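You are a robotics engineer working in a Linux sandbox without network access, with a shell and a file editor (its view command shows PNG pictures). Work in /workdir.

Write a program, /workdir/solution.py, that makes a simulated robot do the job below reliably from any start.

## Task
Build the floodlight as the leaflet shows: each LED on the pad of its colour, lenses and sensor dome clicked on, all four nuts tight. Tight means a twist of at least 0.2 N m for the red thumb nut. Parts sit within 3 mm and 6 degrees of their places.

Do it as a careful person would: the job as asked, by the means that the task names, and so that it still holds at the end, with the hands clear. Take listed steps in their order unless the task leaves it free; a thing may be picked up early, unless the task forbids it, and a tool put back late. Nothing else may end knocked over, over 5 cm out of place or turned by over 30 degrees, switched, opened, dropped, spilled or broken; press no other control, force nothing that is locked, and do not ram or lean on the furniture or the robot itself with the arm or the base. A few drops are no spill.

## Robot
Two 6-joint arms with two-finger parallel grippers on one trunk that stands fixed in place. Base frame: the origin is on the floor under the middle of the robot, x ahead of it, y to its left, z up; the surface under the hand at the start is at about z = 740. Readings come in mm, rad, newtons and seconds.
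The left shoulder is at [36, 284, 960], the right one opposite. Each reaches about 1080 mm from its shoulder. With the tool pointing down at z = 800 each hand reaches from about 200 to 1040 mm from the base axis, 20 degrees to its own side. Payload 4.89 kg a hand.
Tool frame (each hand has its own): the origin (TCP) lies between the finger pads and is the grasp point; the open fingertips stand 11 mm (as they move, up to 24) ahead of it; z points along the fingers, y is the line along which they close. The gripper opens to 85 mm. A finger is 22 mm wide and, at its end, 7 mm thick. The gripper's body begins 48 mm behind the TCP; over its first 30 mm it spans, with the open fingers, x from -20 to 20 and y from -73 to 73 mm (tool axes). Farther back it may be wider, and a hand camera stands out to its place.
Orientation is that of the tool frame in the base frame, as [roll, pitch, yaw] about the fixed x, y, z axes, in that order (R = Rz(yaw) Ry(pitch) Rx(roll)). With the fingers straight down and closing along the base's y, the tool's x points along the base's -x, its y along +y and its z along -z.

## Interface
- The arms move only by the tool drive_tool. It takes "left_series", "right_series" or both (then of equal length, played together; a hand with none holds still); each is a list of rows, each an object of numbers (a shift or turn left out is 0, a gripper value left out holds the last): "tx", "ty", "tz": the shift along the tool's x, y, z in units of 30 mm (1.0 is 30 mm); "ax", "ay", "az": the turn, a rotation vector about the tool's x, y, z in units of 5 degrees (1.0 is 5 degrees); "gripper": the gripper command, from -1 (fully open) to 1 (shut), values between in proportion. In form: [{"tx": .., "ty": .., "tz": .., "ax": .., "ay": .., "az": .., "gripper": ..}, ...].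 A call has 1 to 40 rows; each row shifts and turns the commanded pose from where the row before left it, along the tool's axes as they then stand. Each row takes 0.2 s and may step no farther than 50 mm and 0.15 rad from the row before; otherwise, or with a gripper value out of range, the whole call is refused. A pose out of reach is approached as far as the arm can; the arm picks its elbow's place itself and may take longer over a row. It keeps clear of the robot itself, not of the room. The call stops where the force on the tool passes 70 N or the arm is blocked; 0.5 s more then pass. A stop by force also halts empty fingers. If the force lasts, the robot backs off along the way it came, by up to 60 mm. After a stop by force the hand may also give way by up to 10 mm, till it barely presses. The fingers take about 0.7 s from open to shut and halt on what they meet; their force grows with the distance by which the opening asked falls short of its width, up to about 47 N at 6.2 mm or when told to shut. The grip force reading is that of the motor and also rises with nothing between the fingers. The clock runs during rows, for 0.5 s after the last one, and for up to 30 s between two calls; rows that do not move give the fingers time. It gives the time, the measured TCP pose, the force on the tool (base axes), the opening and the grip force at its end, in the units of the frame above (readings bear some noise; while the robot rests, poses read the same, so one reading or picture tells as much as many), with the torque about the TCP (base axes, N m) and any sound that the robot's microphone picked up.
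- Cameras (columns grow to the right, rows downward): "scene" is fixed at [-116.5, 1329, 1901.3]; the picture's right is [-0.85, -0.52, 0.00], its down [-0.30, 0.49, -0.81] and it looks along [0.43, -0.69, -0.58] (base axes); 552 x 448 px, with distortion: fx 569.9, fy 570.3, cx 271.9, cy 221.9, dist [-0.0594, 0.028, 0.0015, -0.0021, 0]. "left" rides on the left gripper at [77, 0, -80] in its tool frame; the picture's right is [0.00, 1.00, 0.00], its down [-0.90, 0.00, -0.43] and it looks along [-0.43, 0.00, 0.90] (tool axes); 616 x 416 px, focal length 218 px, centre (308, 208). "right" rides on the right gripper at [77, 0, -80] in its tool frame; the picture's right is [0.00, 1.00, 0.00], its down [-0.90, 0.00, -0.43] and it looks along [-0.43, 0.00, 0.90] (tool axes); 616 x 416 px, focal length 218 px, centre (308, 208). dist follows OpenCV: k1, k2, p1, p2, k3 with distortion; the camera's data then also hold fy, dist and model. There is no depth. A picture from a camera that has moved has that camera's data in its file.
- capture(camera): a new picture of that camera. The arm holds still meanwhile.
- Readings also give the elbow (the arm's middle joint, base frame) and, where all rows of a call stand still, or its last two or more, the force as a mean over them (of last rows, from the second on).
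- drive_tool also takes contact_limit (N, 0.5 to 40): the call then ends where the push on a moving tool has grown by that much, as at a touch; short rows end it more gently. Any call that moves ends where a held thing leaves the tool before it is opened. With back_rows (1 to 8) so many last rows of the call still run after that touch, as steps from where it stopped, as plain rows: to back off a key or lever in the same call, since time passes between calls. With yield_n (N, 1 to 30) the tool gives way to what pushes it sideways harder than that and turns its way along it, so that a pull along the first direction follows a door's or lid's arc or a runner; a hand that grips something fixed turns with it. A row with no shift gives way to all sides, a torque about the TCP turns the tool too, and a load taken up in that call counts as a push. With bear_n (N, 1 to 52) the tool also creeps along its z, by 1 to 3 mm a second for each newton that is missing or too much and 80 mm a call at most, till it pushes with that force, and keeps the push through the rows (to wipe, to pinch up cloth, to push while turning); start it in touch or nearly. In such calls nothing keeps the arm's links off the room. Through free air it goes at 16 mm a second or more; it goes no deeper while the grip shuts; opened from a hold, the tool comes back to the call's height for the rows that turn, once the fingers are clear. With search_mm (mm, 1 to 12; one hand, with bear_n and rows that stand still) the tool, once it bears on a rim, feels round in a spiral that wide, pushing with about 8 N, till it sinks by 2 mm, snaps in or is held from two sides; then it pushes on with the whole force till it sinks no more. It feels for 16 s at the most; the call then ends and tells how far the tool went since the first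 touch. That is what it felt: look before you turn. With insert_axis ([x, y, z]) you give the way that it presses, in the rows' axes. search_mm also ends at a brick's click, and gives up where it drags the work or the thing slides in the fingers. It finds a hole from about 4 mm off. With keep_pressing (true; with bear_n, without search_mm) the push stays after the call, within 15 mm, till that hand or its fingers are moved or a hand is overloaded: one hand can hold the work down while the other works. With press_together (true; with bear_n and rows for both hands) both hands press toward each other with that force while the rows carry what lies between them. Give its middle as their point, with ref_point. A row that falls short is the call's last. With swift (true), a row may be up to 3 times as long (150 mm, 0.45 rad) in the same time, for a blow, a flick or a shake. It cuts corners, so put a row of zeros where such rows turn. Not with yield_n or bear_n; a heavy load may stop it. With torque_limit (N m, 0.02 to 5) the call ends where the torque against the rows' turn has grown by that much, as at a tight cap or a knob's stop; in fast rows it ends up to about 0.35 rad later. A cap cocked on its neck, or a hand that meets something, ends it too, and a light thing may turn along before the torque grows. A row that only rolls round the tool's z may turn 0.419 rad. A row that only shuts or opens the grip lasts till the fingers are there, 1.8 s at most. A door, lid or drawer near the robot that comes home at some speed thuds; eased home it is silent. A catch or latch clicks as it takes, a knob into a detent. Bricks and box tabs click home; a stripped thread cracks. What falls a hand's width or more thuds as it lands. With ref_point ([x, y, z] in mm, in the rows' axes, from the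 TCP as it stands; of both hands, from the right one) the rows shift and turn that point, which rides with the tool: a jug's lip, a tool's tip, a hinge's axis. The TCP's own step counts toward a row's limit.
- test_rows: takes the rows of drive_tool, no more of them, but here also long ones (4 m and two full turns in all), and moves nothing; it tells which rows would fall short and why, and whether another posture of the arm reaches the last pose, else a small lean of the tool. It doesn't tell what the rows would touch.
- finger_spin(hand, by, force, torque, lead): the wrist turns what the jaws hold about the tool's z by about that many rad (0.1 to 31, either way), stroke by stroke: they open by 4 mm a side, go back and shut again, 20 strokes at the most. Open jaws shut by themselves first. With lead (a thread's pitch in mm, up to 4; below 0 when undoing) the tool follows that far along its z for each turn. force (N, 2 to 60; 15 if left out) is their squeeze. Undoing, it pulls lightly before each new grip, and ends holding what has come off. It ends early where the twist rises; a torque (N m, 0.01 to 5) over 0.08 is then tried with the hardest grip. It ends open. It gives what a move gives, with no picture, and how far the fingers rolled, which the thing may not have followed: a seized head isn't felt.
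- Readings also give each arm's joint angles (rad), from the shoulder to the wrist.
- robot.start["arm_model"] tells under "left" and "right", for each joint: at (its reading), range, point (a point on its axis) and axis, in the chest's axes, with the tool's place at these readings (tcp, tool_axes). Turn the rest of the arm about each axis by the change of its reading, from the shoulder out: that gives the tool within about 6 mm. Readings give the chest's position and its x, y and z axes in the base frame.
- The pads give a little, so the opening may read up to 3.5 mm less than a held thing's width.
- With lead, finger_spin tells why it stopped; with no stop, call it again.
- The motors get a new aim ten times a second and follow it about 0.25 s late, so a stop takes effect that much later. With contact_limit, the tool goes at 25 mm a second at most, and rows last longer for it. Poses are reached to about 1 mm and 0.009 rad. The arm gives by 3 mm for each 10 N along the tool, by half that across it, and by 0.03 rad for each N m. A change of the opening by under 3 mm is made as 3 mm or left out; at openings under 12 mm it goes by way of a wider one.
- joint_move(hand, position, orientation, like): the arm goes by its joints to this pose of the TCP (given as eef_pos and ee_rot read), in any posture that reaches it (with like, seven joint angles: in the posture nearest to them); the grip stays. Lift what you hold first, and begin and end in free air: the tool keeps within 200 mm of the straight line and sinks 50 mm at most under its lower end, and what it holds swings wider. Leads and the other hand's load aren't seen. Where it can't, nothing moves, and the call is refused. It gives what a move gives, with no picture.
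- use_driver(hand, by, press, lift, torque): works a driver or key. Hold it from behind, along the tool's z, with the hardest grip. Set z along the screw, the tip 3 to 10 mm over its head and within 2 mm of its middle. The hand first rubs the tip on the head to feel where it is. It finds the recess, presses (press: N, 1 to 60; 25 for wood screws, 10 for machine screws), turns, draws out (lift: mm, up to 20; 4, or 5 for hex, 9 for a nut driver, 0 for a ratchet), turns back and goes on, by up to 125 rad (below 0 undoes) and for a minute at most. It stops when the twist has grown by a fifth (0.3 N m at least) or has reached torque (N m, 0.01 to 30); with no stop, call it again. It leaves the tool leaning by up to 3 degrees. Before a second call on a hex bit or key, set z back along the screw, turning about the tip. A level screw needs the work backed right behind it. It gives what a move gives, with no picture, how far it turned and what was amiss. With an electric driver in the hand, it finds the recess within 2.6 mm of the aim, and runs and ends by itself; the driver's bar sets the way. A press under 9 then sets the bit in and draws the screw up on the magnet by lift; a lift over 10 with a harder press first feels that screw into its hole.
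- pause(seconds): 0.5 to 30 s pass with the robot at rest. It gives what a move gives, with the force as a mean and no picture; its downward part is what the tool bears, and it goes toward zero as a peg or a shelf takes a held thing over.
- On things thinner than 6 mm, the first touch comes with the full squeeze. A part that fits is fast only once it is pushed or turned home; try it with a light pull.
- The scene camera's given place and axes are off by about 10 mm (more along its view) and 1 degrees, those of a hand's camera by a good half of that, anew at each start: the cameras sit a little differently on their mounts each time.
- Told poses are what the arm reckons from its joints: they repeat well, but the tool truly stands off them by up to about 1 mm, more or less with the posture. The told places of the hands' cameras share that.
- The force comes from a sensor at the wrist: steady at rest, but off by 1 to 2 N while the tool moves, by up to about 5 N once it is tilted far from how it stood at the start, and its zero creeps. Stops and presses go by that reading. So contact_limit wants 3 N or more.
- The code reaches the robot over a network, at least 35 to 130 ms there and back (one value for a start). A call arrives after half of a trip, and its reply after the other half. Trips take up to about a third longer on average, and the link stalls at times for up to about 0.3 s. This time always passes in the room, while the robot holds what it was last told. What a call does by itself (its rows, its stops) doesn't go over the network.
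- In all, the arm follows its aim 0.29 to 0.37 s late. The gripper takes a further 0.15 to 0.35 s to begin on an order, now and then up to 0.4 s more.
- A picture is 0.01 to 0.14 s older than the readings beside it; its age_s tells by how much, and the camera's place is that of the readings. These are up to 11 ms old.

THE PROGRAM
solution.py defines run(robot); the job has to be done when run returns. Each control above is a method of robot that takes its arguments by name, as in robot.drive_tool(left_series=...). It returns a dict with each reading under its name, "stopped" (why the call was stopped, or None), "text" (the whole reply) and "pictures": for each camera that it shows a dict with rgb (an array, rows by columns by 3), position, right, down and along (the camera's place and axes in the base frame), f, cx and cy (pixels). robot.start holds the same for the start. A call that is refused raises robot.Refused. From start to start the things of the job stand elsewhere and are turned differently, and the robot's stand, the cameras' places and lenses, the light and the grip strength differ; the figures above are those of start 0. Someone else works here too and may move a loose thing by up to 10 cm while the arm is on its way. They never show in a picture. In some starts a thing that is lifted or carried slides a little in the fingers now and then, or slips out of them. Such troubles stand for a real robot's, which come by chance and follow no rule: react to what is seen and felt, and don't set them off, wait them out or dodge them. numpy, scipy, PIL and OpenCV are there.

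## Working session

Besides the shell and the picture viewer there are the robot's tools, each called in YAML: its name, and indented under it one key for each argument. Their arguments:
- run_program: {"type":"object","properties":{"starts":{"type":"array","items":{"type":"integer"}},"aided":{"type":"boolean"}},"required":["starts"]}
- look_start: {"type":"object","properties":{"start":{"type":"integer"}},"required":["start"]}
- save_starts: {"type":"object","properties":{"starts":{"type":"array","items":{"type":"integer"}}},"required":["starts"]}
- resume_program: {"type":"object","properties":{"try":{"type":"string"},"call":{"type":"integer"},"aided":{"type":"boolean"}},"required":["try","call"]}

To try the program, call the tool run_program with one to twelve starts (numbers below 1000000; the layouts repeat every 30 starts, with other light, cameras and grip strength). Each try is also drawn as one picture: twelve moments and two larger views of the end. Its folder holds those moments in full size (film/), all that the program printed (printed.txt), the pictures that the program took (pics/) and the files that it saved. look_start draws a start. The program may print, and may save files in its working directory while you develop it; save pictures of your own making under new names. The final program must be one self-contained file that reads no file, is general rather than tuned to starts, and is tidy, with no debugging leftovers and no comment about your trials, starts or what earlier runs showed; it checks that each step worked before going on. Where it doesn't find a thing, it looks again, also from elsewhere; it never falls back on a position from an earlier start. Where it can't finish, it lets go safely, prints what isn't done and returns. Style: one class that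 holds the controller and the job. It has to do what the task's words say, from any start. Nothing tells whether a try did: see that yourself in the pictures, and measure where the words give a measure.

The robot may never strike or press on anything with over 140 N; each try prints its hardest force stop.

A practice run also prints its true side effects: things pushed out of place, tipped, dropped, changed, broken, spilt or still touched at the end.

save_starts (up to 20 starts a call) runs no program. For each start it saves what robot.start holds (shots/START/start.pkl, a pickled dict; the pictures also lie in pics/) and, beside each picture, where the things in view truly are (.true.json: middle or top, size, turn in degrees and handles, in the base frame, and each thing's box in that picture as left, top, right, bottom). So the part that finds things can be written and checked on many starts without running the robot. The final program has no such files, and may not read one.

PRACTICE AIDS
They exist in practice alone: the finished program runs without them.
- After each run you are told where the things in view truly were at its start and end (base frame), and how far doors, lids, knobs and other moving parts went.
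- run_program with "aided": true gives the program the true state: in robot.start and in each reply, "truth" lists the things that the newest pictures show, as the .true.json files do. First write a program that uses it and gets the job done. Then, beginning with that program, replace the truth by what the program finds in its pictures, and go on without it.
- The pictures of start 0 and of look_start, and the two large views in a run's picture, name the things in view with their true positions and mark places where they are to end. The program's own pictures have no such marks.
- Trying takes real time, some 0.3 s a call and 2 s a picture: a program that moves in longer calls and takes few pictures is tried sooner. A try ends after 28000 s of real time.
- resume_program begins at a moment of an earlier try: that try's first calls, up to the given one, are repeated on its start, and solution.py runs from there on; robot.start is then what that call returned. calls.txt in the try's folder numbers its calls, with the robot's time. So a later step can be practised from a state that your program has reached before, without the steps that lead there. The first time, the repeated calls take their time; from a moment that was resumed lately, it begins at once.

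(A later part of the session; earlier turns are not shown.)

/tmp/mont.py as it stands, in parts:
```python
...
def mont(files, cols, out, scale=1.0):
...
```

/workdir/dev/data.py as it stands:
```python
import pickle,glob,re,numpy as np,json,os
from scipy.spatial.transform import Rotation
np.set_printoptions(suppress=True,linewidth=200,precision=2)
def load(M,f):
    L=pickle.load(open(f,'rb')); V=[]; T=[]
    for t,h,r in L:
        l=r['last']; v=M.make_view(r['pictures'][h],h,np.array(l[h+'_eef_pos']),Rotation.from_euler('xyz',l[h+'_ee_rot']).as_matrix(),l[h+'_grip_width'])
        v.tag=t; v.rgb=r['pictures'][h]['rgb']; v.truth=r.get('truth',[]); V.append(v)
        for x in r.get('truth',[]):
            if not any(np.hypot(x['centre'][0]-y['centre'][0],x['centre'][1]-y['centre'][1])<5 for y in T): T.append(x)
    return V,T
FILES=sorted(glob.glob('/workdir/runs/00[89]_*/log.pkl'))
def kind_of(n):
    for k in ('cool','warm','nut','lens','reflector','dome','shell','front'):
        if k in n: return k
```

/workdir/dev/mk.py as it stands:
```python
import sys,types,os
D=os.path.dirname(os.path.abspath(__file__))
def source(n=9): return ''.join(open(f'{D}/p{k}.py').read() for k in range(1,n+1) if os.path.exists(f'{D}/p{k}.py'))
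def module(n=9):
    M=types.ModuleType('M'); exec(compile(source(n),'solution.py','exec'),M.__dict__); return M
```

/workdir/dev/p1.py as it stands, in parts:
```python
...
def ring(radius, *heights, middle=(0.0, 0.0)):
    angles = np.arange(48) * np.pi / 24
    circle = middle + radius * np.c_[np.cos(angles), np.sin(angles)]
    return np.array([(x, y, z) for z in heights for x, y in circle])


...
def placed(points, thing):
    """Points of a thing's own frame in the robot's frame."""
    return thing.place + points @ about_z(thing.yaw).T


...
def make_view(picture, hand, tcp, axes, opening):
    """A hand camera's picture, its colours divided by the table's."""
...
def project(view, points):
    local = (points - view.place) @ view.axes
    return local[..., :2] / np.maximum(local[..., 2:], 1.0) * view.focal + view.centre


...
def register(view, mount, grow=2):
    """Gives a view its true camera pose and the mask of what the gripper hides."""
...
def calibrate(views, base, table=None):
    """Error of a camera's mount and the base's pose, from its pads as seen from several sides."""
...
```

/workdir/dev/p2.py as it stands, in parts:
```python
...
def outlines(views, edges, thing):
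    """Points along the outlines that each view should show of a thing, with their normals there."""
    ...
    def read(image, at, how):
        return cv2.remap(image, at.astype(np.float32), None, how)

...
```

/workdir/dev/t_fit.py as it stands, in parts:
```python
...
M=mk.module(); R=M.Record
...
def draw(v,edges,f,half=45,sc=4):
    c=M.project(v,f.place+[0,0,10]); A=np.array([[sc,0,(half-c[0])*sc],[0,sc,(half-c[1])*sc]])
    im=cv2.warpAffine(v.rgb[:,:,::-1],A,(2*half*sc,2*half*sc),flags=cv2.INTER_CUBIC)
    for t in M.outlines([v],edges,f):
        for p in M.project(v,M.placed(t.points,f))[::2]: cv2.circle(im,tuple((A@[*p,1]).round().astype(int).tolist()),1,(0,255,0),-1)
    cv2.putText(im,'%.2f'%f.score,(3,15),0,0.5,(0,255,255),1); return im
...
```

```bash
cd /workdir/dev; cat mont.py; cat t_fit.py; python - <<'E'
import pickle
for f in ['010','012','013','014','015','016']:
    L=pickle.load(open(f'/workdir/runs/{f}_start0/log.pkl','rb'))
    print(f,[(i,t,h[0]) for i,(t,h,r) in enumerate(L)])
E
```

```text
import cv2, numpy as np, sys
def mont(files, cols, out, scale=1.0):
    ims=[cv2.imread(f) if isinstance(f,str) else f for f in files]
    ims=[cv2.resize(i,None,fx=scale,fy=scale,interpolation=cv2.INTER_CUBIC if scale>1 else cv2.INTER_AREA) for i in ims]
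    h=max(i.shape[0] for i in ims); w=max(i.shape[1] for i in ims)
    rows=(len(ims)+cols-1)//cols
    M=np.zeros((rows*h,cols*w,3),np.uint8)
    for k,i in enumerate(ims):
        r,c=divmod(k,cols); M[r*h:r*h+i.shape[0],c*w:c*w+i.shape[1]]=i
    cv2.imwrite(out,M)
from data import *
import mk, cv2, time, collections
from mont import mont
M=mk.module(); R=M.Record
CAL=pickle.load(open('CAL.pkl','rb')); S=collections.defaultdict(list); ims=[]; rng=np.random.default_rng(0)
def draw(v,edges,f,half=45,sc=4):
    c=M.project(v,f.place+[0,0,10]); A=np.array([[sc,0,(half-c[0])*sc],[0,sc,(half-c[1])*sc]])
    im=cv2.warpAffine(v.rgb[:,:,::-1],A,(2*half*sc,2*half*sc),flags=cv2.INTER_CUBIC)
    for t in M.outlines([v],edges,f):
        for p in M.project(v,M.placed(t.points,f))[::2]: cv2.circle(im,tuple((A@[*p,1]).round().astype(int).tolist()),1,(0,255,0),-1)
    cv2.putText(im,'%.2f'%f.score,(3,15),0,0.5,(0,255,255),1); return im
if __name__=='__main__':
  for f in FILES:
    V,T=load(M,f)
    for v in V:
        if not v.tag.startswith('hover'): continue
        M.register(v,CAL[f,v.hand].mount)
        t=min(T,key=lambda t:np.hypot(*(np.array(t['centre'][:2])-v.tcp[:2]))); k=kind_of(t['name']); K=M.KINDS[k]
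        g=R(place=np.r_[t['centre'][:2]+rng.uniform(-6,6,2),740],yaw=np.radians(t['yaw'])+rng.uniform(-.1,.1)); t0=time.time()
        r=M.fit([v],K.edges,g,10,0.15 if K.square else 0)
        S[k].append(np.r_[r.place[:2]-t['centre'][:2],np.degrees(r.yaw)-t['yaw'] if K.square else 0,r.score,time.time()-t0])
        if len(S[k])<4 and k!='front': ims.append(draw(v,K.edges,r))
  for k,a in S.items(): print(k,len(a),'mean',np.mean(a,0),'sd',np.std(a,0),'min',np.min(a,0))
  mont(ims,5,'m.png')
010 [(0, 'held led', 'r'), (1, 'over led', 'r'), (2, 'near led', 'r'), (3, 'after led', 'r'), (4, 'held led', 'r'), (5, 'over led', 'r'), (6, 'near led', 'r'), (7, 'after led', 'r'), (8, 'held led', 'r'), (9, 'over led', 'r'), (10, 'near led', 'r'), (11, 'after led', 'r'), (12, 'held led', 'l'), (13, 'over led', 'l'), (14, 'near led', 'l'), (15, 'after led', 'l'), (16, 'held refl', 'l'), (17, 'over refl', 'l'), (18, 'near refl', 'l'), (19, 'after refl', 'l'), (20, 'held refl', 'l'), (21, 'over refl', 'l'), (22, 'near refl', 'l'), (23, 'after refl', 'l'), (24, 'held refl', 'l'), (25, 'over refl', 'l'), (26, 'near refl', 'l'), (27, 'after refl', 'l'), (28, 'held refl', 'l'), (29, 'over refl', 'l'), (30, 'near refl', 'l'), (31, 'after refl', 'l'), (32, 'all refl', 'l')]
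012 [(0, 'hover led', 'r'), (1, 'held led', 'r'), (2, 'over led', 'r'), (3, 'near led', 'r'), (4, 'in led', 'r'), (5, 'after led', 'r'), (6, 'hover led', 'r'), (7, 'held led', 'r'), (8, 'over led', 'r'), (9, 'near led', 'r'), (10, 'in led', 'r'), (11, 'after led', 'r'), (12, 'hover led', 'r'), (13, 'held led', 'r'), (14, 'over led', 'r'), (15, 'near led', 'r'), (16, 'in led', 'r'), (17, 'after led', 'r'), (18, 'hover led', 'l'), (19, 'held led', 'l'), (20, 'over led', 'l'), (21, 'near led', 'l'), (22, 'in led', 'l'), (23, 'after led', 'l'), (24, 'hover refl', 'l'), (25, 'held refl', 'l'), (26, 'over refl', 'l'), (27, 'near refl', 'l'), (28, 'in refl', 'l'), (29, 'after refl', 'l'), (30, 'hover refl', 'l'), (31, 'held refl', 'l'), (32, 'over refl', 'l'), (33, 'near refl', 'l'), (34, 'in refl', 'l'), (35, 'after refl', 'l'), (36, 'hover refl', 'l'), (37, 'held refl', 'l'), (38, 'over refl', 'l'), (39, 'near refl', 'l'), (40, 'in refl', 'l'), (41, 'after refl', 'l'), (42, 'hover refl', 'l'), (43, 'held refl', 'l'), (44, 'over refl', 'l'), (45, 'near refl', 'l'), (46, 'in refl', 'l'), (47, 'after refl', 'l'), (48, 'all refl', 'l'), (49, 'hover lens', 'r'), (50, 'held lens', 'r'), (51, 'over lens', 'r'), (52, 'near lens', 'r'), (53, 'in lens', 'r'), (54, 'after lens', 'r'), (55, 'hover lens', 'r'), (56, 'held lens', 'r'), (57, 'over lens', 'r'), (58, 'near lens', 'r'), (59, 'in lens', 'r'), (60, 'after lens', 'r'), (61, 'hover lens', 'r'), (62, 'held lens', 'r'), (63, 'over lens', 'r'), (64, 'near lens', 'r'), (65, 'in lens', 'r'), (66, 'after lens', 'r'), (67, 'hover lens', 'r'), (68, 'held lens', 'r'), (69, 'over lens', 'r'), (70, 'near lens', 'r'), (71, 'in lens', 'r'), (72, 'after lens', 'r'), (73, 'all lens', 'r')]
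013 [(0, 'hover cool', 'r'), (1, 'held cool', 'r'), (2, 'over led', 'r'), (3, 'near led', 'r'), (4, 'in led', 'r'), (5, 'after led', 'r'), (6, 'hover warm', 'r'), (7, 'held warm', 'r'), (8, 'over led', 'r'), (9, 'near led', 'r'), (10, 'in led', 'r'), (11, 'after led', 'r'), (12, 'hover warm', 'r'), (13, 'held warm', 'r'), (14, 'over led', 'r'), (15, 'near led', 'r'), (16, 'in led', 'r'), (17, 'after led', 'r'), (18, 'hover cool', 'l'), (19, 'held cool', 'l'), (20, 'over led', 'l'), (21, 'near led', 'l'), (22, 'in led', 'l'), (23, 'after led', 'l'), (24, 'hover refl', 'l'), (25, 'held refl', 'l'), (26, 'over refl', 'l'), (27, 'near refl', 'l'), (28, 'in refl', 'l'), (29, 'after refl', 'l'), (30, 'hover refl', 'l'), (31, 'held refl', 'l'), (32, 'over refl', 'l'), (33, 'near refl', 'l'), (34, 'in refl', 'l'), (35, 'after refl', 'l'), (36, 'hover refl', 'l'), (37, 'held refl', 'l'), (38, 'over refl', 'l'), (39, 'near refl', 'l'), (40, 'in refl', 'l'), (41, 'after refl', 'l'), (42, 'hover refl', 'l'), (43, 'held refl', 'l'), (44, 'over refl', 'l'), (45, 'near refl', 'l'), (46, 'in refl', 'l'), (47, 'after refl', 'l'), (48, 'all refl', 'l'), (49, 'hover lens', 'r'), (50, 'held lens', 'r'), (51, 'over lens', 'r'), (52, 'near lens', 'r'), (53, 'in lens', 'r'), (54, 'after lens', 'r'), (55, 'hover lens', 'r'), (56, 'held lens', 'r'), (57, 'over lens', 'r'), (58, 'near lens', 'r'), (59, 'in lens', 'r'), (60, 'after lens', 'r'), (61, 'hover lens', 'r'), (62, 'held lens', 'r'), (63, 'over lens', 'r'), (64, 'near lens', 'r'), (65, 'in lens', 'r'), (66, 'after lens', 'r'), (67, 'hover lens', 'r'), (68, 'held lens', 'r'), (69, 'over lens', 'r'), (70, 'near lens', 'r'), (71, 'in lens', 'r'), (72, 'after lens', 'r'), (73, 'all lens', 'r'), (74, 'hover x', 'l'), (75, 'held x', 'l'), (76,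 'shell', 'l'), (77, 'over shell', 'l'), (78, 'near shell', 'l'), (79, 'in shell', 'l'), (80, 'after shell', 'l'), (81, 'all shell', 'l'), (82, 'hover front', 'r'), (83, 'held front', 'r'), (84, 'over front', 'r'), (85, 'near front', 'r'), (86, 'in front', 'r'), (87, 'after front', 'r')]
014 [(0, 'hover nut', 'l'), (1, 'held nut', 'l'), (2, 'over nut', 'l'), (3, 'near nut', 'l'), (4, 'on nut', 'l'), (5, 'spun nut', 'l'), (6, 'spun nut', 'l'), (7, 'spun nut', 'l'), (8, 'after nut', 'l'), (9, 'hover nut', 'l'), (10, 'held nut', 'l'), (11, 'over nut', 'l'), (12, 'near nut', 'l'), (13, 'on nut', 'l'), (14, 'spun nut', 'l'), (15, 'spun nut', 'l'), (16, 'spun nut', 'l'), (17, 'after nut', 'l')]
015 [(0, 'hover dome', 'r'), (1, 'held dome', 'r'), (2, 'over dome', 'r'), (3, 'near dome', 'r'), (4, 'after dome', 'r')]
016 [(0, 'hover dome', 'r'), (1, 'held dome', 'r'), (2, 'dome loose', 'r'), (3, 'after dome', 'r')]
```

```bash
cd /workdir/dev; python - <<'E'
import json,glob,numpy as np,pickle
from data import kind_of
LAY={}
for s in range(30):
    T=[]
    for f in glob.glob(f'/workdir/shots/{s}/pics/*.true.json'):
        for x in json.load(open(f))['things']:
            if not any(np.hypot(x['centre'][0]-y['centre'][0],x['centre'][1]-y['centre'][1])<5 for y in T): T.append(x)
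    for f in glob.glob('/workdir/runs/*/log.pkl'):
        n=int(f.split('start')[1].split('/')[0])
        if n%30==s and f.split('/')[3][:3] in('008','009'):
            for t,h,r in pickle.load(open(f,'rb')):
                for x in r.get('truth',[]):
                    if not any(np.hypot(x['centre'][0]-y['centre'][0],x['centre'][1]-y['centre'][1])<5 for y in T): T.append(x)
    LAY[s]=T
    b=[t for t in T if 'body' in t['name']]
    print(s,len(T),b[0]['centre'][:2] if b else None,b[0]['yaw'] if b else None,[t['name'] for t in T if not kind_of(t['name']) and 'body' not in t['name']])
pickle.dump(LAY,open('LAY.pkl','wb'))
E
```

```text
0 16 None None []
1 16 None None []
2 16 None None []
3 16 None None []
4 16 None None []
5 16 None None []
6 16 None None []
7 16 None None []
8 16 None None []
9 16 None None []
10 16 None None []
11 16 None None []
12 16 None None []
13 16 None None []
14 16 None None []
15 16 None None []
16 16 None None []
17 16 None None []
18 16 None None []
19 16 None None []
20 16 None None []
21 16 None None []
22 16 None None []
23 16 None None []
24 16 None None []
25 16 None None []
26 16 None None []
27 16 None None []
28 16 None None []
29 16 None None []
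```

```bash
cd /workdir/dev; python - <<'E'
import pickle
from mont import mont
def g(f,i):
    t,h,r=pickle.load(open(f'/workdir/runs/{f}_start0/log.pkl','rb'))[i]; print(t,r['last'][h+'_eef_pos'],r['last'][h+'_ee_rot']); return r['pictures'][h]['rgb'][:,:,::-1].copy()
mont([g('013',8),g('013',38),g('013',63),g('013',77),g('013',83),g('014',11)],2,'m.png',1.2)
E
```

```text
over led [736.1, -20.4, 899.5] [3.138, -0.002, -3.136]
over refl [663.9, 51.4, 899.5] [3.14, 0.002, 3.136]
over lens [664.5, 52.9, 899.3] [-3.14, 0.0, -3.141]
over shell [699.5, 96.9, 958.9] [3.14, 0.005, -3.14]
held front [794.7, -215.1, 900.2] [3.142, 0.002, -3.141]
over nut [632.7, 82.6, 899.5] [3.14, 0.0, -3.138]
```

View /workdir/dev/m.png

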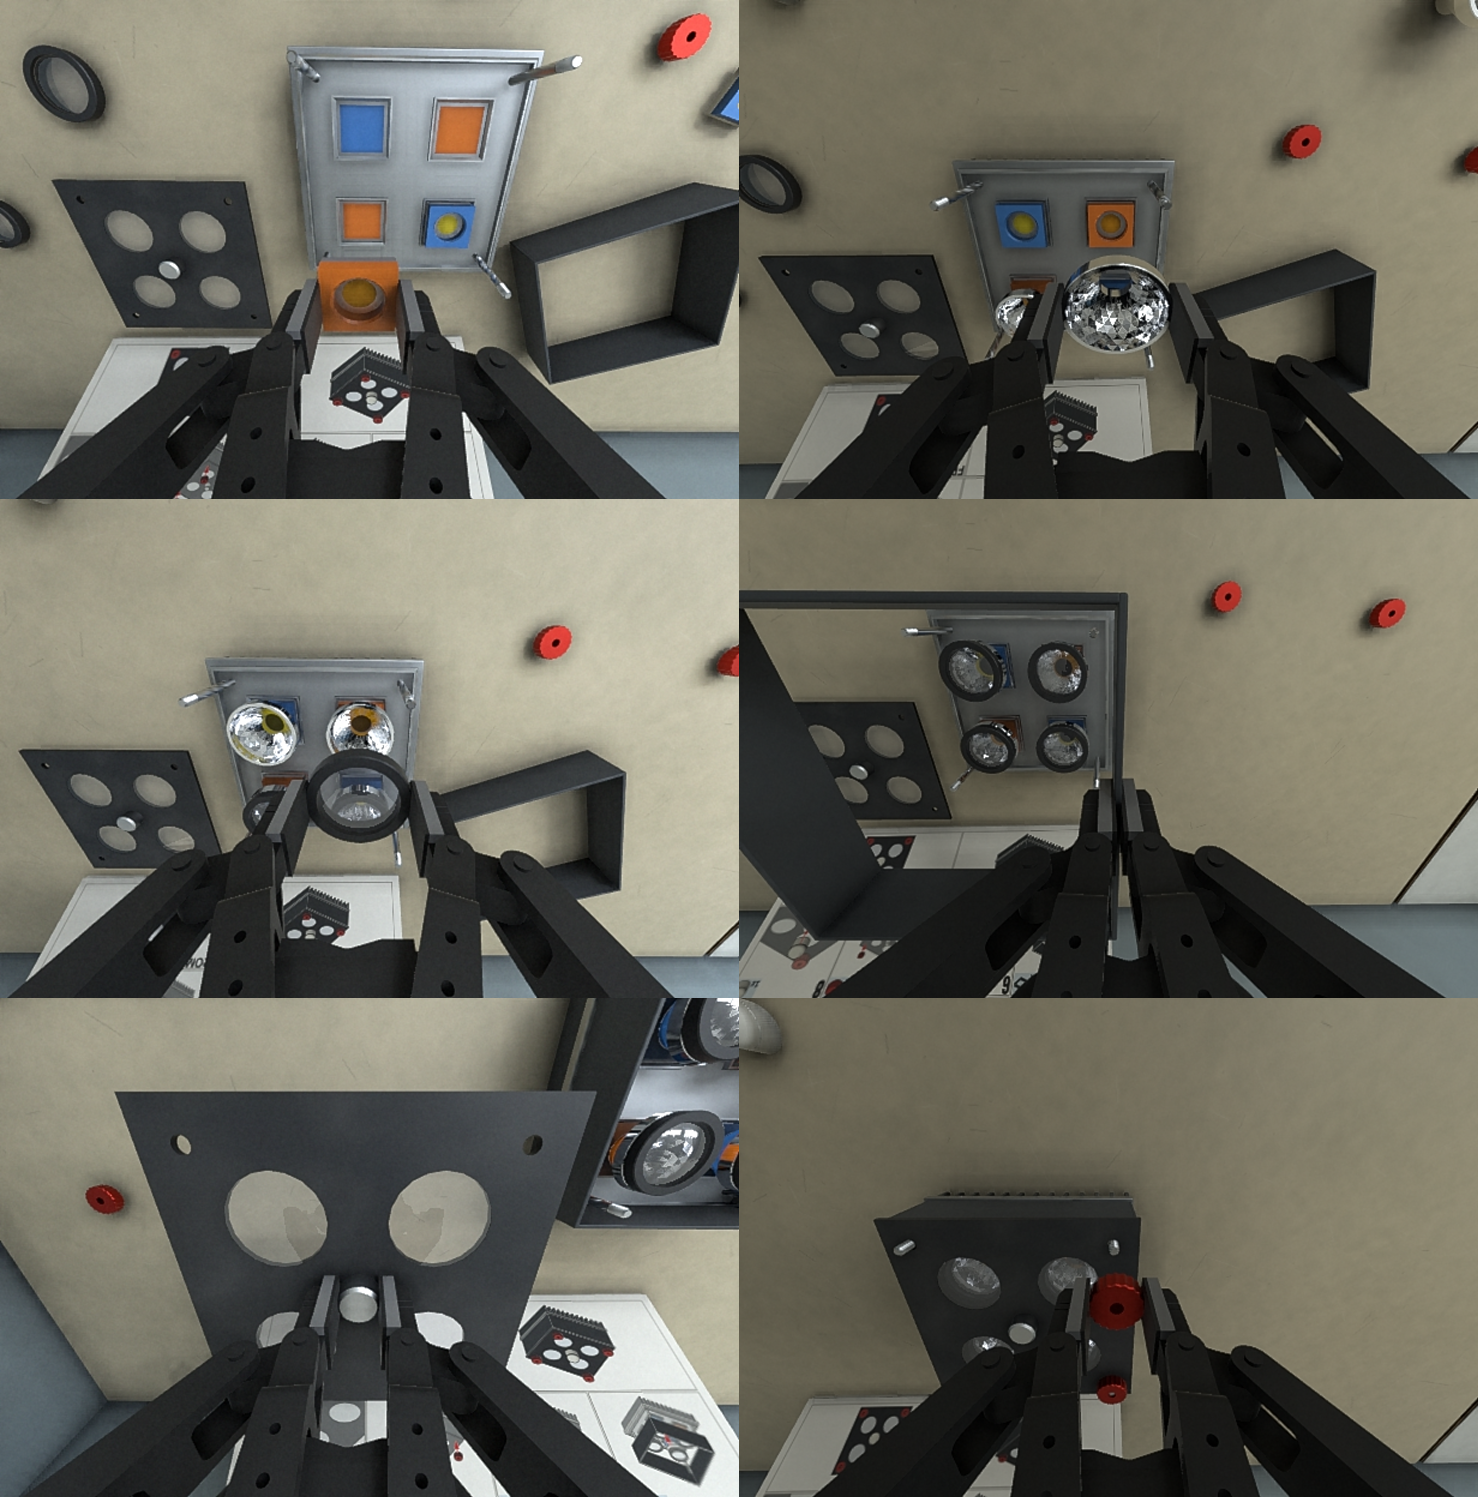

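```bash
cd /workdir/dev; sed -i '/part.z = guess.score/d' p3.py; cat t_cal.py | head -40; python - <<'E'
import pickle,glob
for f in sorted(glob.glob('/workdir/runs/01[78]_*/log.pkl')):
    L=pickle.load(open(f,'rb')); print(f,len(L),[(t,h[0]) for t,h,r in L][:6])
C=pickle.load(open('CAL.pkl','rb'))
for k,v in C.items(): print(k,v.place.round(1),v.mount.round(3))
E
ls /workdir/runs/007_start0 /workdir/runs/006_start0
```

```text
from data import *
import p1_head as M, time, cv2
from types import SimpleNamespace as NS
CAL={}
for f in FILES:
    V,T=load(M,f); t0=time.time()
    b=max(filter(None,(M.find_pads(M.register(v,np.zeros(6),12),np.array([750,0,740.]),300) for v in V if v.tag=='survey')),key=lambda a:a.score)
    o=[]
    for h in ('left','right'):
        c=M.calibrate([v for v in V if v.hand==h and v.tag in('cal','survey')],b,740)
        if c is None: print(f,h,'FAIL'); continue
        o+=[c.place,'%.2f'%np.degrees(c.yaw),len(c.fun),'%.2f'%(np.percentile(np.abs(c.fun),90))]
        CAL[f,h]=c
    print(f[-10:-8],*o)
pickle.dump(CAL,open('CAL.pkl','wb')); print(time.time()-t0)
import collections
S=collections.defaultdict(list)
for f in FILES:
    V,T=load(M,f)
    for v in V:
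        M.register(v,CAL[f,v.hand].mount)
        for t in T:
            n=t['name']; c=np.array(t['centre']); top=t['foot_top_z'][1]
            if np.hypot(*(c-v.place)[:2])>0.8*(v.place[2]-740): continue
            r={'warm flood led':15.5,'cool flood led':15.5,'flood lens':22,'red thumb nut':8,'flood reflector':15}.get(n)
            if 'front' in n: r=17; top=743
            if not r: continue
            for nm,P in ((n,M.ring(r,top,c[:2])),)+((('lens glass',M.ring(8,745,c[:2])),) if 'lens' in n else ())+((('around '+n,M.ring(r+17,740,c[:2])),) if 'refl' in n else ()):
                uv=M.project(v,P)
                if M.map_coordinates(v.clear,uv.T[::-1],order=0).all():
                    col=np.array([M.map_coordinates(v.colour[...,k],uv.T[::-1],order=1) for k in range(3)])
                    S[nm].append(np.r_[np.median(col,1),col[1].std()])
for k,a in S.items(): print(k,len(a),*np.percentile(a,[1,50,99],axis=0))
/workdir/runs/017_start1/log.pkl 29 [('s', 'r'), ('carry led', 'r'), ('carry led', 'r'), ('carry led', 'r'), ('carry lens', 'r'), ('carry lens', 'r')]
/workdir/runs/017_start12/log.pkl 32 [('s', 'r'), ('carry led', 'r'), ('carry led', 'r'), ('carry led', 'r'), ('carry reflector', 'r'), ('carry reflector', 'r')]
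/workdir/runs/017_start13/log.pkl 32 [('s', 'r'), ('carry led', 'r'), ('carry led', 'r'), ('carry led', 'r'), ('carry led', 'r'), ('carry led', 'r')]
/workdir/runs/017_start15/log.pkl 32 [('s', 'r'), ('carry led', 'r'), ('carry led', 'r'), ('carry led', 'r'), ('carry led', 'r'), ('carry led', 'r')]
/workdir/runs/017_start2/log.pkl 32 [('s', 'r'), ('carry led', 'r'), ('carry led', 'r'), ('carry led', 'r'), ('carry lens', 'r'), ('carry lens', 'r')]
/workdir/runs/017_start4/log.pkl 35 [('s', 'r'), ('carry reflector', 'r'), ('carry reflector', 'r'), ('carry reflector', 'r'), ('carry led', 'r'), ('carry led', 'r')]
/workdir/runs/017_start7/log.pkl 38 [('s', 'r'), ('carry led', 'r'), ('carry led', 'r'), ('carry led', 'r'), ('carry led', 'r'), ('carry led', 'r')]
/workdir/runs/017_start9/log.pkl 35 [('s', 'r'), ('carry led', 'r'), ('carry led', 'r'), ('carry led', 'r'), ('carry led', 'r'), ('carry led', 'r')]
('/workdir/runs/008_start17/log.pkl', 'left') [799.9 -35.  740. ] [-1.5860e+00  5.7240e+00 -1.4848e+01 -6.0000e-03  1.9000e-02 -4.0000e-03]
('/workdir/runs/008_start17/log.pkl', 'right') [799.8 -35.1 740. ] [ 2.386e+00 -2.100e-01  7.094e+00  1.500e-02  7.000e-03 -1.000e-03]
('/workdir/runs/008_start3/log.pkl', 'left') [850.1  14.7 740. ] [-4.105  4.727 -4.668  0.     0.01  -0.   ]
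('/workdir/runs/008_start3/log.pkl', 'right') [850.3  14.3 740. ] [ 3.220e-01 -2.430e-01  2.435e+00 -1.000e-02 -1.000e-03  9.000e-03]
('/workdir/runs/009_start32/log.pkl', 'left') [700.3  14.1 740. ] [ 1.4380e+00  5.5210e+00 -1.2226e+01 -1.0000e-03 -5.0000e-03  2.0000e-03]
('/workdir/runs/009_start32/log.pkl', 'right') [700.3  14.3 740. ] [ 8.297e+00 -1.328e+00  1.794e+00  6.000e-03 -4.000e-03 -7.000e-03]
('/workdir/runs/009_start35/log.pkl', 'left') [850.8 -34.6 740. ] [-4.591  1.579  5.447  0.007  0.007 -0.01 ]
('/workdir/runs/009_start35/log.pkl', 'right') [850.5 -35.  740. ] [ 1.956  0.069  4.952 -0.007  0.008  0.007]
('/workdir/runs/009_start36/log.pkl', 'left') [800.4 -84.7 740. ] [-4.391e+00  4.540e-01 -4.949e+00 -2.000e-03 -5.000e-03  3.000e-03]
('/workdir/runs/009_start36/log.pkl', 'right') [800.7 -84.9 740. ] [ 1.833e+00 -2.578e+00 -6.464e+00  5.000e-03  5.000e-03 -9.000e-03]
('/workdir/runs/009_start38/log.pkl', 'left') [750.1 -85.2 740. ] [ 1.6000e-02 -4.2410e+00  1.0888e+01  2.0000e-03  2.0000e-03 -4.0000e-03]
('/workdir/runs/009_start38/log.pkl', 'right') [750.2 -85.8 740. ] [-6.529e+00 -4.497e+00  2.714e+00  2.000e-03 -5.000e-03  0.000e+00]
('/workdir/runs/009_start45/log.pkl', 'left') [650.   14.9 740. ] [-8.023e+00 -1.410e-01 -4.475e+00 -2.000e-03  3.000e-03  1.200e-02]
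('/workdir/runs/009_start45/log.pkl', 'right') [649.5  14.5 740. ] [ 1.760e-01 -9.510e-01 -5.721e+00  3.000e-03  7.000e-03  2.000e-03]
('/workdir/runs/009_start52/log.pkl', 'left') [800.3  16.  740. ] [-2.894 -2.365  6.692 -0.011 -0.012 -0.008]
('/workdir/runs/009_start52/log.pkl', 'right') [799.8  15.1 740. ] [ 0.595 -2.729 -4.33   0.012 -0.006 -0.006]
('/workdir/runs/009_start53/log.pkl', 'left') [850.2 -35.2 740. ] [ 1.6880e+00 -1.0237e+01 -3.2390e+00  1.0000e-02 -6.0000e-03 -5.0000e-03]
('/workdir/runs/009_start53/log.pkl', 'right') [849.6 -35.3 740. ] [-4.3600e-01 -5.6860e+00 -1.1615e+01  0.0000e+00 -6.0000e-03  2.0000e-03]
('/workdir/runs/009_start55/log.pkl', 'left') [801.  -34.8 740. ] [-3.085e+00 -3.146e+00 -1.805e+00  0.000e+00  3.000e-03 -2.000e-03]
('/workdir/runs/009_start55/log.pkl', 'right') [800.5 -35.6 740. ] [-2.832e+00 -2.128e+00  5.960e-01 -4.000e-03  5.000e-03  2.000e-03]
/workdir/runs/006_start0:
calls.txt
film
film.png
log.pkl
pics
printed.txt
solution.py

/workdir/runs/007_start0:
calls.txt
film
film.png
log.pkl
pics
printed.txt
solution.py
```

```bash
cd /workdir/dev; cat > t_hold.py <<'E'
from data import *
import mk, cv2, collections
from t_fit import draw, mont, M, R
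for f in ('006','007'):
    L=pickle.load(open(f'/workdir/runs/{f}_start0/log.pkl','rb')); print(f,[(t,h[0]) for t,h,r in L])
V,T=load(M,'/workdir/runs/007_start0/log.pkl')
V2,T=load(M,'/workdir/runs/013_start0/log.pkl')
b=R(place=np.array([700,15,740.]),yaw=0.)
for h in ('left','right'):
    c=M.calibrate([v for v in V if v.hand==h],b,740); print(h,c)
E
python t_hold.py 2>&1 | tail -12
```

```text
006 [('wall', 'r'), ('wall', 'r'), ('nut', 'r'), ('front', 'r'), ('front', 'r'), ('front', 'r'), ('shell', 'l'), ('shell', 'l'), ('nut', 'l'), ('nut', 'l'), ('nut', 'l')]
007 [('w85', 'l'), ('self85', 'r'), ('w58', 'l'), ('self58', 'r'), ('w44', 'l'), ('self44', 'r'), ('w10', 'l'), ('self10', 'r'), ('side', 'l'), ('far', 'l'), ('cam', 'l')]
left None
right None
```

```bash
cd /workdir/dev; cat > t_hold.py <<'E'
from data import *
import mk, cv2, collections
from t_fit import draw, mont, M, R
for f in ('003','004','005'):
    try:
        L=pickle.load(open(f'/workdir/runs/{f}_start0/log.pkl','rb')); print(f,[(t,h[0]) for t,h,r in L][:30])
    except Exception as e: print(f,e)
E
python t_hold.py 2>&1 | tail -12; python -c "
import pickle; print(pickle.load(open('/workdir/dev/D0.pkl','rb')))"
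```

```text
003 [('', 's'), ('leaf', 'r'), ('leaf', 'r'), ('leaf', 'r'), ('a', 'r'), ('base', 'r'), ('parts', 'r'), ('parts', 'r')]
004 [('cal', 'r'), ('cal', 'r'), ('cal', 'r'), ('cal', 'r'), ('cal', 'r'), ('cal', 'r'), ('cal', 'r'), ('cal', 'r'), ('cal', 'r'), ('cal', 'r'), ('cal', 'r'), ('cal', 'r'), ('cal', 'r'), ('cal', 'r'), ('cal', 'r'), ('cal', 'r'), ('cal', 'r'), ('cal', 'r'), ('cal', 'r'), ('side', 'r'), ('cal', 'l'), ('cal', 'l'), ('cal', 'l'), ('cal', 'l'), ('cal', 'l'), ('cal', 'l'), ('cal', 'l'), ('cal', 'l'), ('cal', 'l'), ('cal', 'l')]
005 [('fing85', 'r'), ('fing62', 'r'), ('fing50', 'r'), ('fing36', 'r'), ('fing26', 'r'), ('fing14', 'r'), ('fing0', 'r'), ('led_hi', 'r'), ('led_mid', 'r'), ('led_open', 'r'), ('led_shut', 'r'), ('led_held', 'r'), ('led_side', 'l'), ('led_below', 'l'), ('refl_hi', 'r'), ('refl_mid', 'r'), ('refl_open', 'r'), ('refl_shut', 'r'), ('refl_held', 'r'), ('refl_side', 'l'), ('refl_below', 'l'), ('lens_hi', 'r'), ('lens_mid', 'r'), ('lens_open', 'r'), ('lens_shut', 'r'), ('lens_held', 'r'), ('lens_side', 'l'), ('lens_below', 'l'), ('dome_hi', 'r'), ('dome_mid', 'r')]
{'right': array([ 5.20199940e+00,  1.13504765e+00, -2.45233882e+00, -9.90032629e-03,
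        4.06328113e-03, -4.94205191e-03]), 'left': array([-6.81157429e+00,  1.09281713e+00, -5.80157541e-01, -5.12382191e-03,
        1.45174319e-02,  1.14237289e-03])}
```

```bash
cd /workdir/dev; cat > t_hold.py <<'E'
from data import *
import mk, cv2, collections
from t_fit import draw, mont, M, R
V,T=load(M,'/workdir/runs/004_start0/log.pkl')
b=R(place=np.array([700,15,740.]),yaw=0.)
C={h:M.calibrate([v for v in V if v.hand==h],b,740) for h in('left','right')}
ims=[]; S=collections.defaultdict(list)
TIPS={}
for f in ('012','013','014','015','016'):
  V,T=load(M,f'/workdir/runs/{f}_start0/log.pkl')
  for i,v in enumerate(V):
    M.register(v,C[v.hand].mount)
    if v.tag.split()[0] not in('over',): continue
    c=[t for t in v.truth if kind_of(t['name']) and np.linalg.norm(np.array(t['centre'])-v.tcp)<(100 if 'shell' in v.tag else 45)]
    if not c: continue
    t=min(c,key=lambda t:np.linalg.norm(np.array(t['centre'])-v.tcp)); k=kind_of(t['name']); K=M.KINDS[k]
    true=np.r_[t['centre'][:2],np.mean(t['foot_top_z'])-K.height/2]
    g=R(place=true+np.random.uniform(-1,1,3),yaw=np.radians(t['yaw']))
    r=M.fit([v],K.edges,g,4,0.05 if K.square else 0,tip_about=v.tool[:,0 if k=='shell' else 1])
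    S[k].append(np.r_[r.place-true,np.degrees(r.yaw-g.yaw),np.degrees(r.tip),r.score,t['tilt'],(r.place-v.tcp)@v.tool])
    if len(S[k])<3 and K.half<50: ims.append(draw(v,K.edges,r,70,2.5) if 0 else draw(v,K.edges,r,64,3))
for k,a in S.items(): print(k,len(a),'\n  mean',np.mean(a,0),'\n  sd  ',np.std(a,0))
mont(ims,4,'m.png')
E
python t_hold.py
```

```text
Traceback (most recent call last):
  File "/workdir/dev/t_hold.py", line 4, in <module>
    V,T=load(M,'/workdir/runs/004_start0/log.pkl')
        ~~~~^^^^^^^^^^^^^^^^^^^^^^^^^^^^^^^^^^^^^^
  File "/workdir/dev/data.py", line 7, in load
    l=r['last']; v=M.make_view(r['pictures'][h],h,np.array(l[h+'_eef_pos']),Rotation.from_euler('xyz',l[h+'_ee_rot']).as_matrix(),l[h+'_grip_width'])
      ~^^^^^^^^
KeyError: 'last'
```

View /workdir/dev/m.png

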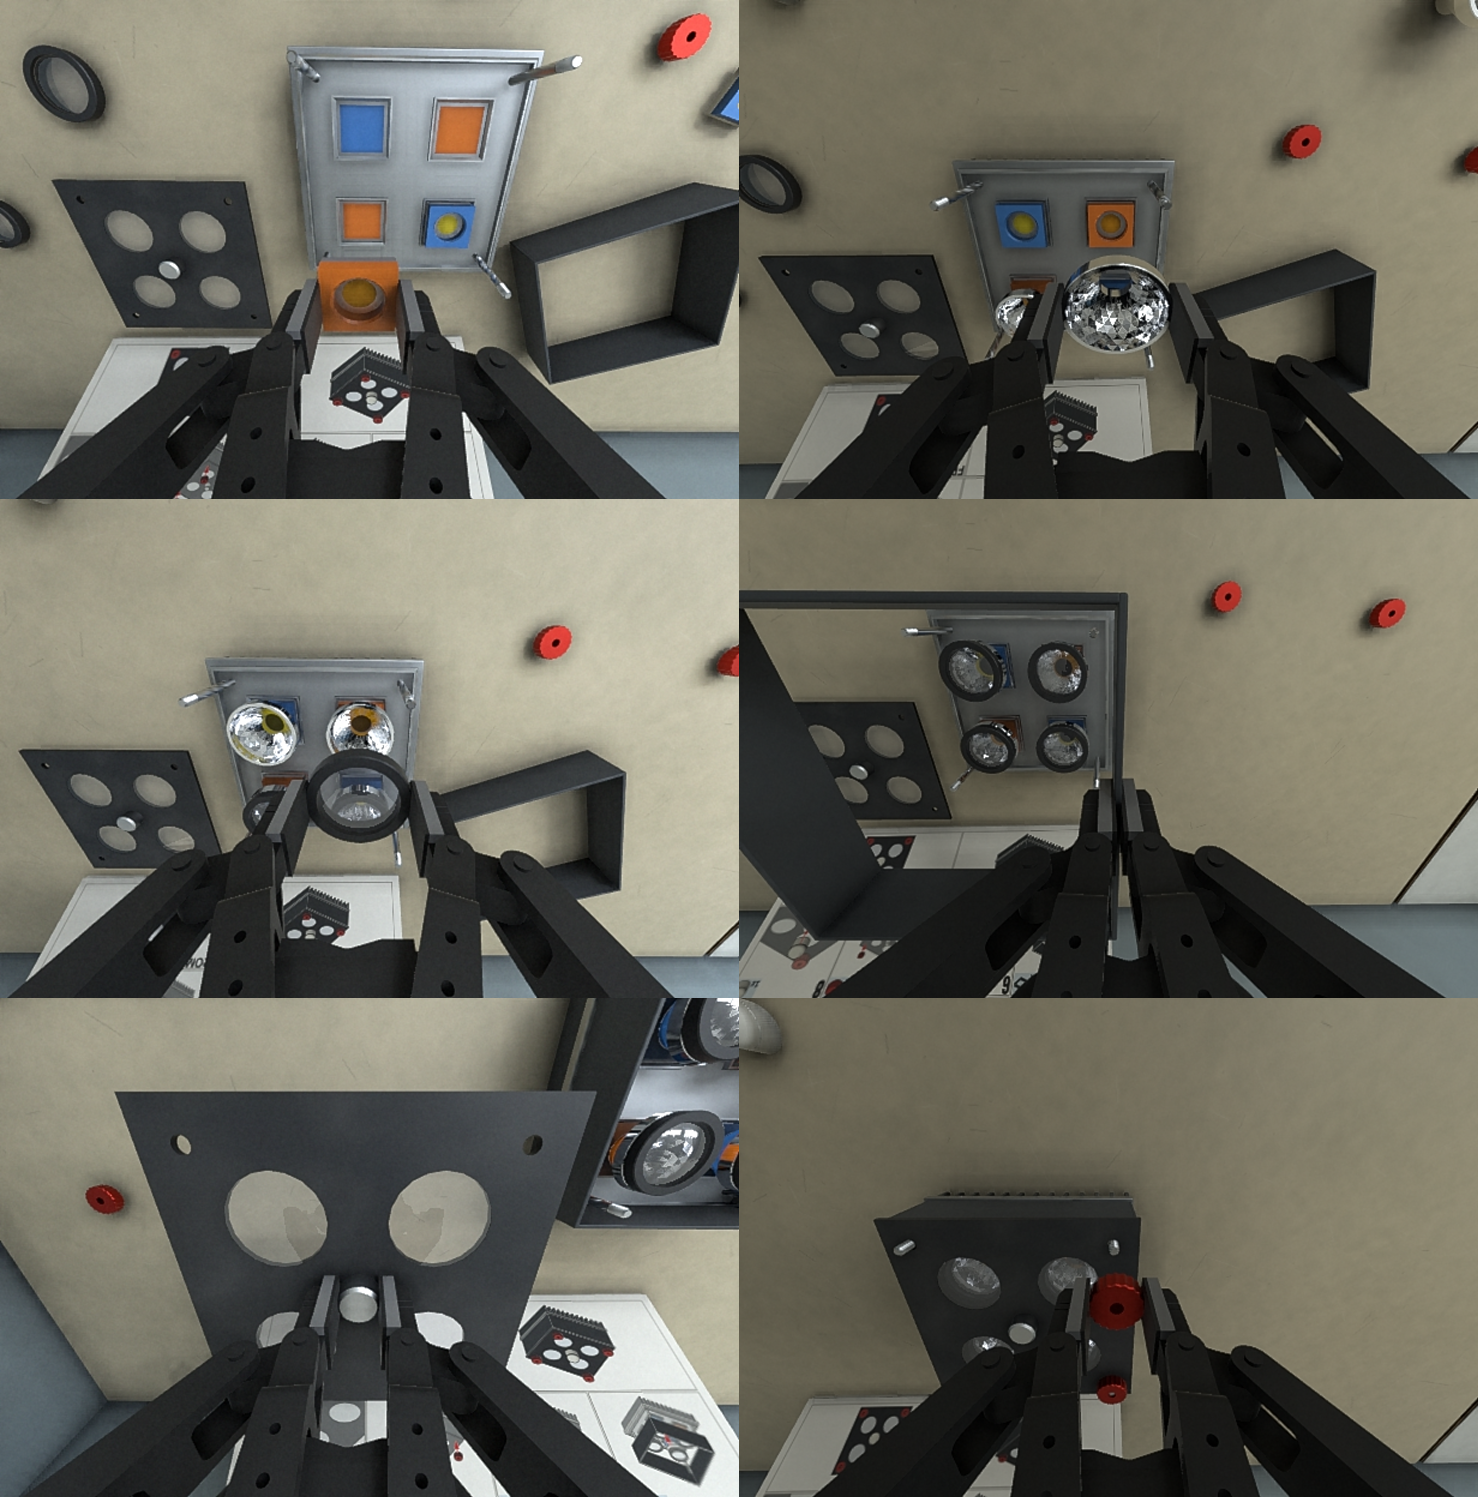

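```bash
cd /workdir/dev; python - <<'E'
s=open('t_hold.py').read()
s=s.replace("V,T=load(M,'/workdir/runs/004_start0/log.pkl')","""V=[]
for t,h,r in pickle.load(open('/workdir/runs/004_start0/log.pkl','rb')):
    p=r['pictures'][h]; A=np.array([p['right'],p['down'],p['along']]).T; B=np.array([[0,1,0],[-.903,0,-.43],[-.43,0,.903]]).T; Q=A@B.T
    if t=='cal': V.append(M.make_view(p,h,np.array(p['position'])-Q@[77,0,-80],Q,85))""")
s=s.replace("ims=[];","print({h:(c.place,c.mount) for h,c in C.items()}); pickle.dump(C,open('C0.pkl','wb')); ims=[];")
open('t_hold.py','w').write(s)
E
python t_hold.py
```

```text
{'left': (array([700.36,  14.8 , 740.02]), array([-7.01,  1.08, -0.55, -0.  ,  0.01,  0.  ])), 'right': (array([700.2 ,  14.52, 740.02]), array([ 5.17,  1.25, -2.64, -0.01,  0.  , -0.01]))}
warm 4 
  mean [ 0.51 -0.59 -0.22 -0.05  2.43  1.    0.25  0.2  -0.3  28.8 ] 
  sd   [0.2  0.21 0.43 0.36 0.83 0.   0.43 0.33 0.21 0.28]
cool 3 
  mean [-0.18 -0.39  0.23  0.08  2.77  1.    0.    0.13 -0.16 28.63] 
  sd   [0.3  0.18 0.47 0.29 0.58 0.   0.   0.15 0.1  0.2 ]
reflector 8 
  mean [ 1.48 -0.54 -1.06 -0.    0.51  0.55  0.25 -1.85 -0.65 44.25] 
  sd   [1.65 1.07 1.52 0.   2.66 0.15 0.43 1.39 1.11 1.63]
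lens 8 
  mean [ 0.04 -0.45 -0.52  0.    0.45  0.95  0.    0.13  0.02 25.68] 
  sd   [0.36 0.34 0.33 0.   0.25 0.03 0.   0.71 0.22 0.53]
shell 1 
  mean [  0.14   3.     2.03   0.08  -1.07   0.83   1.    -1.26 -79.98  48.75] 
  sd   [0. 0. 0. 0. 0. 0. 0. 0. 0. 0.]
front 1 
  mean [ 0.11 -0.34  1.44  0.39 -0.28  0.81  0.   -0.25 -0.23 27.36] 
  sd   [0. 0. 0. 0. 0. 0. 0. 0. 0. 0.]
nut 2 
  mean [-2.26 -0.42  2.03  0.    3.05  0.96  0.    2.11 -0.19 24.97] 
  sd   [1.11 0.28 1.25 0.   0.47 0.02 0.   0.96 0.14 1.75]
dome 1 
  mean [-2.07  0.05  1.34  0.    6.91  0.86  0.    1.81  0.09 26.86] 
  sd   [0. 0. 0. 0. 0. 0. 0. 0. 0. 0.]
```

View /workdir/dev/m.png

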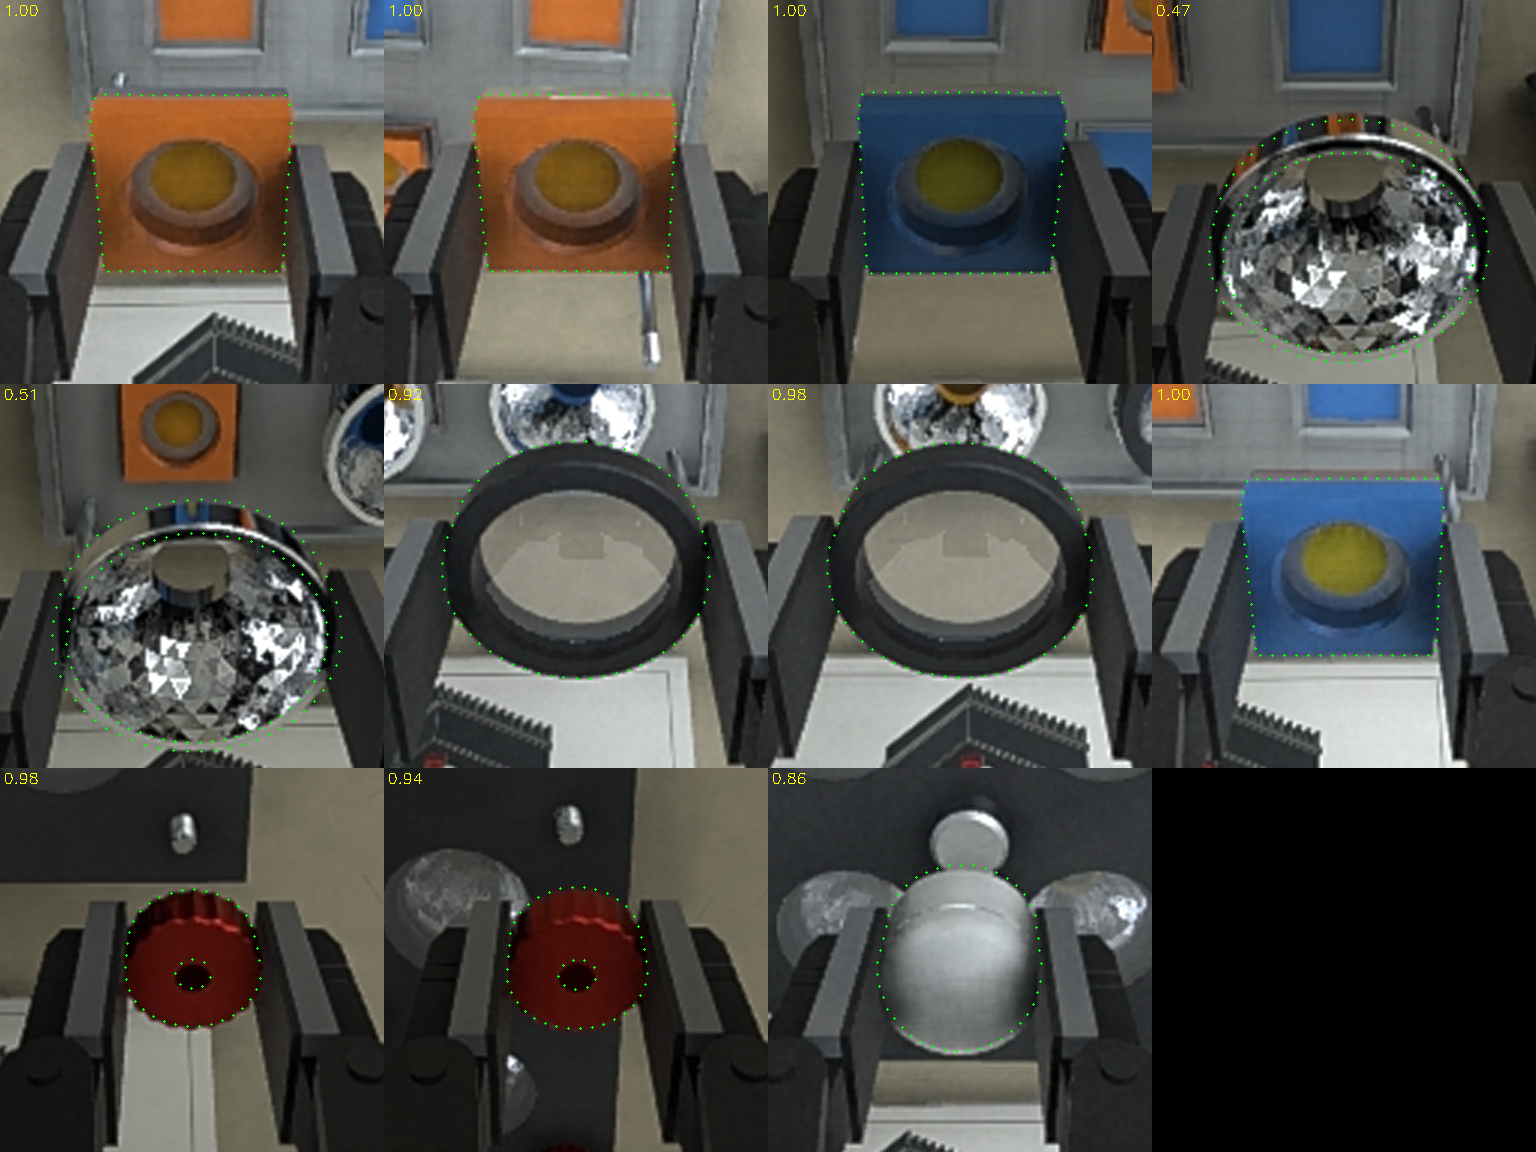

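```bash
cd /workdir/dev; cat > t_stud.py <<'E'
from data import *
import mk, cv2, collections
from t_fit import mont, M, R
C=pickle.load(open('C0.pkl','rb'))
def draw(v,edges,f,at,half=24,sc=6):
    c=M.project(v,at); A=np.array([[sc,0,(half-c[0])*sc],[0,sc,(half-c[1])*sc]])
    im=cv2.warpAffine(v.rgb[:,:,::-1],A,(2*half*sc,2*half*sc),flags=cv2.INTER_CUBIC)
    for t in M.outlines([v],edges,f):
        for p in M.project(v,M.placed(t.points,f)): cv2.circle(im,tuple((A@[*p,1]).round().astype(int).tolist()),1,(0,255,0),-1)
    return im
if __name__=='__main__':
  ims=[]
  E=[(M.ring(3,80,91.5,middle=m),'light') for m in M.CORNERS*68]
  for f in ('013','014'):
    V,T=load(M,f'/workdir/runs/{f}_start0/log.pkl')
    for i,v in enumerate(V):
      M.register(v,C[v.hand].mount)
      if v.tag.split()[0] not in('after','all') : continue
      g=R(place=np.array([700.,15,740])+np.r_[np.random.uniform(-3,3,2),0],yaw=0.01)
      r=M.fit([v],E,g,6,0.04)
      b=[t['centre'][:2]+[t['yaw']] for t in v.truth if 'body' in t['name']]
      print(i,v.tag,v.hand,v.tcp,r.place[:2],'%.2f %.2f'%(np.degrees(r.yaw),r.score),b)
      if (f,i) in (('013',5),('013',48),('013',81),('013',87)): ims+=[draw(v,E,r,M.placed(np.r_[m,86],r)) for m in M.CORNERS*68]
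  mont(ims,4,'m.png')
E
python t_stud.py
```

```text
5 after led right [736.2  50.7 899.5] [701.3   18.47] -1.19 0.28 []
11 after led right [736.1 -21.1 899.7] [700.48  15.2 ] -0.10 0.49 []
17 after led right [664.2  50.4 900.2] [696.9   17.58] -0.33 0.37 []
23 after led left [663.6 -21.3 900.4] [696.63  15.84] 2.00 0.40 []
29 after refl left [735.8  51.3 900. ] [698.45  18.35] -0.31 0.31 []
35 after refl left [736.3 -21.1 899.9] [700.75  15.57] -0.02 0.38 []
41 after refl left [663.8  51.4 899.5] [696.93  15.35] 1.38 0.43 []
47 after refl left [663.8 -20.8 899.3] [696.67  15.58] 1.96 0.32 []
48 all refl left [700.6  15.7 900. ] [699.63  16.62] 0.83 0.36 []
54 after lens right [736.   51.5 898.4] [700.9   16.54] -2.35 0.35 []
60 after lens right [736.3 -21.1 898.4] [700.9   15.49] 0.02 0.46 []
66 after lens right [662.9  52.3 899.9] [696.85  17.43] -0.09 0.39 []
72 after lens right [664.  -20.4 899.7] [700.29  15.74] 0.46 0.39 []
73 all lens right [699.8  15.  899. ] [699.08  19.37] -0.99 0.30 []
80 after shell left [699.9  97.9 900.6] [700.18  15.06] 0.12 0.77 []
81 all shell left [700.3  14.9 900.1] [700.01  14.97] 0.06 0.98 []
87 after front right [700.7  14.6 899.5] [700.06  14.77] 0.07 0.88 []
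8 after nut left [768.   83.7 900. ] [700.28  15.22] 0.34 0.59 []
17 after nut left [633.5  82.7 900.2] [699.9   15.79] 0.41 0.49 []
```

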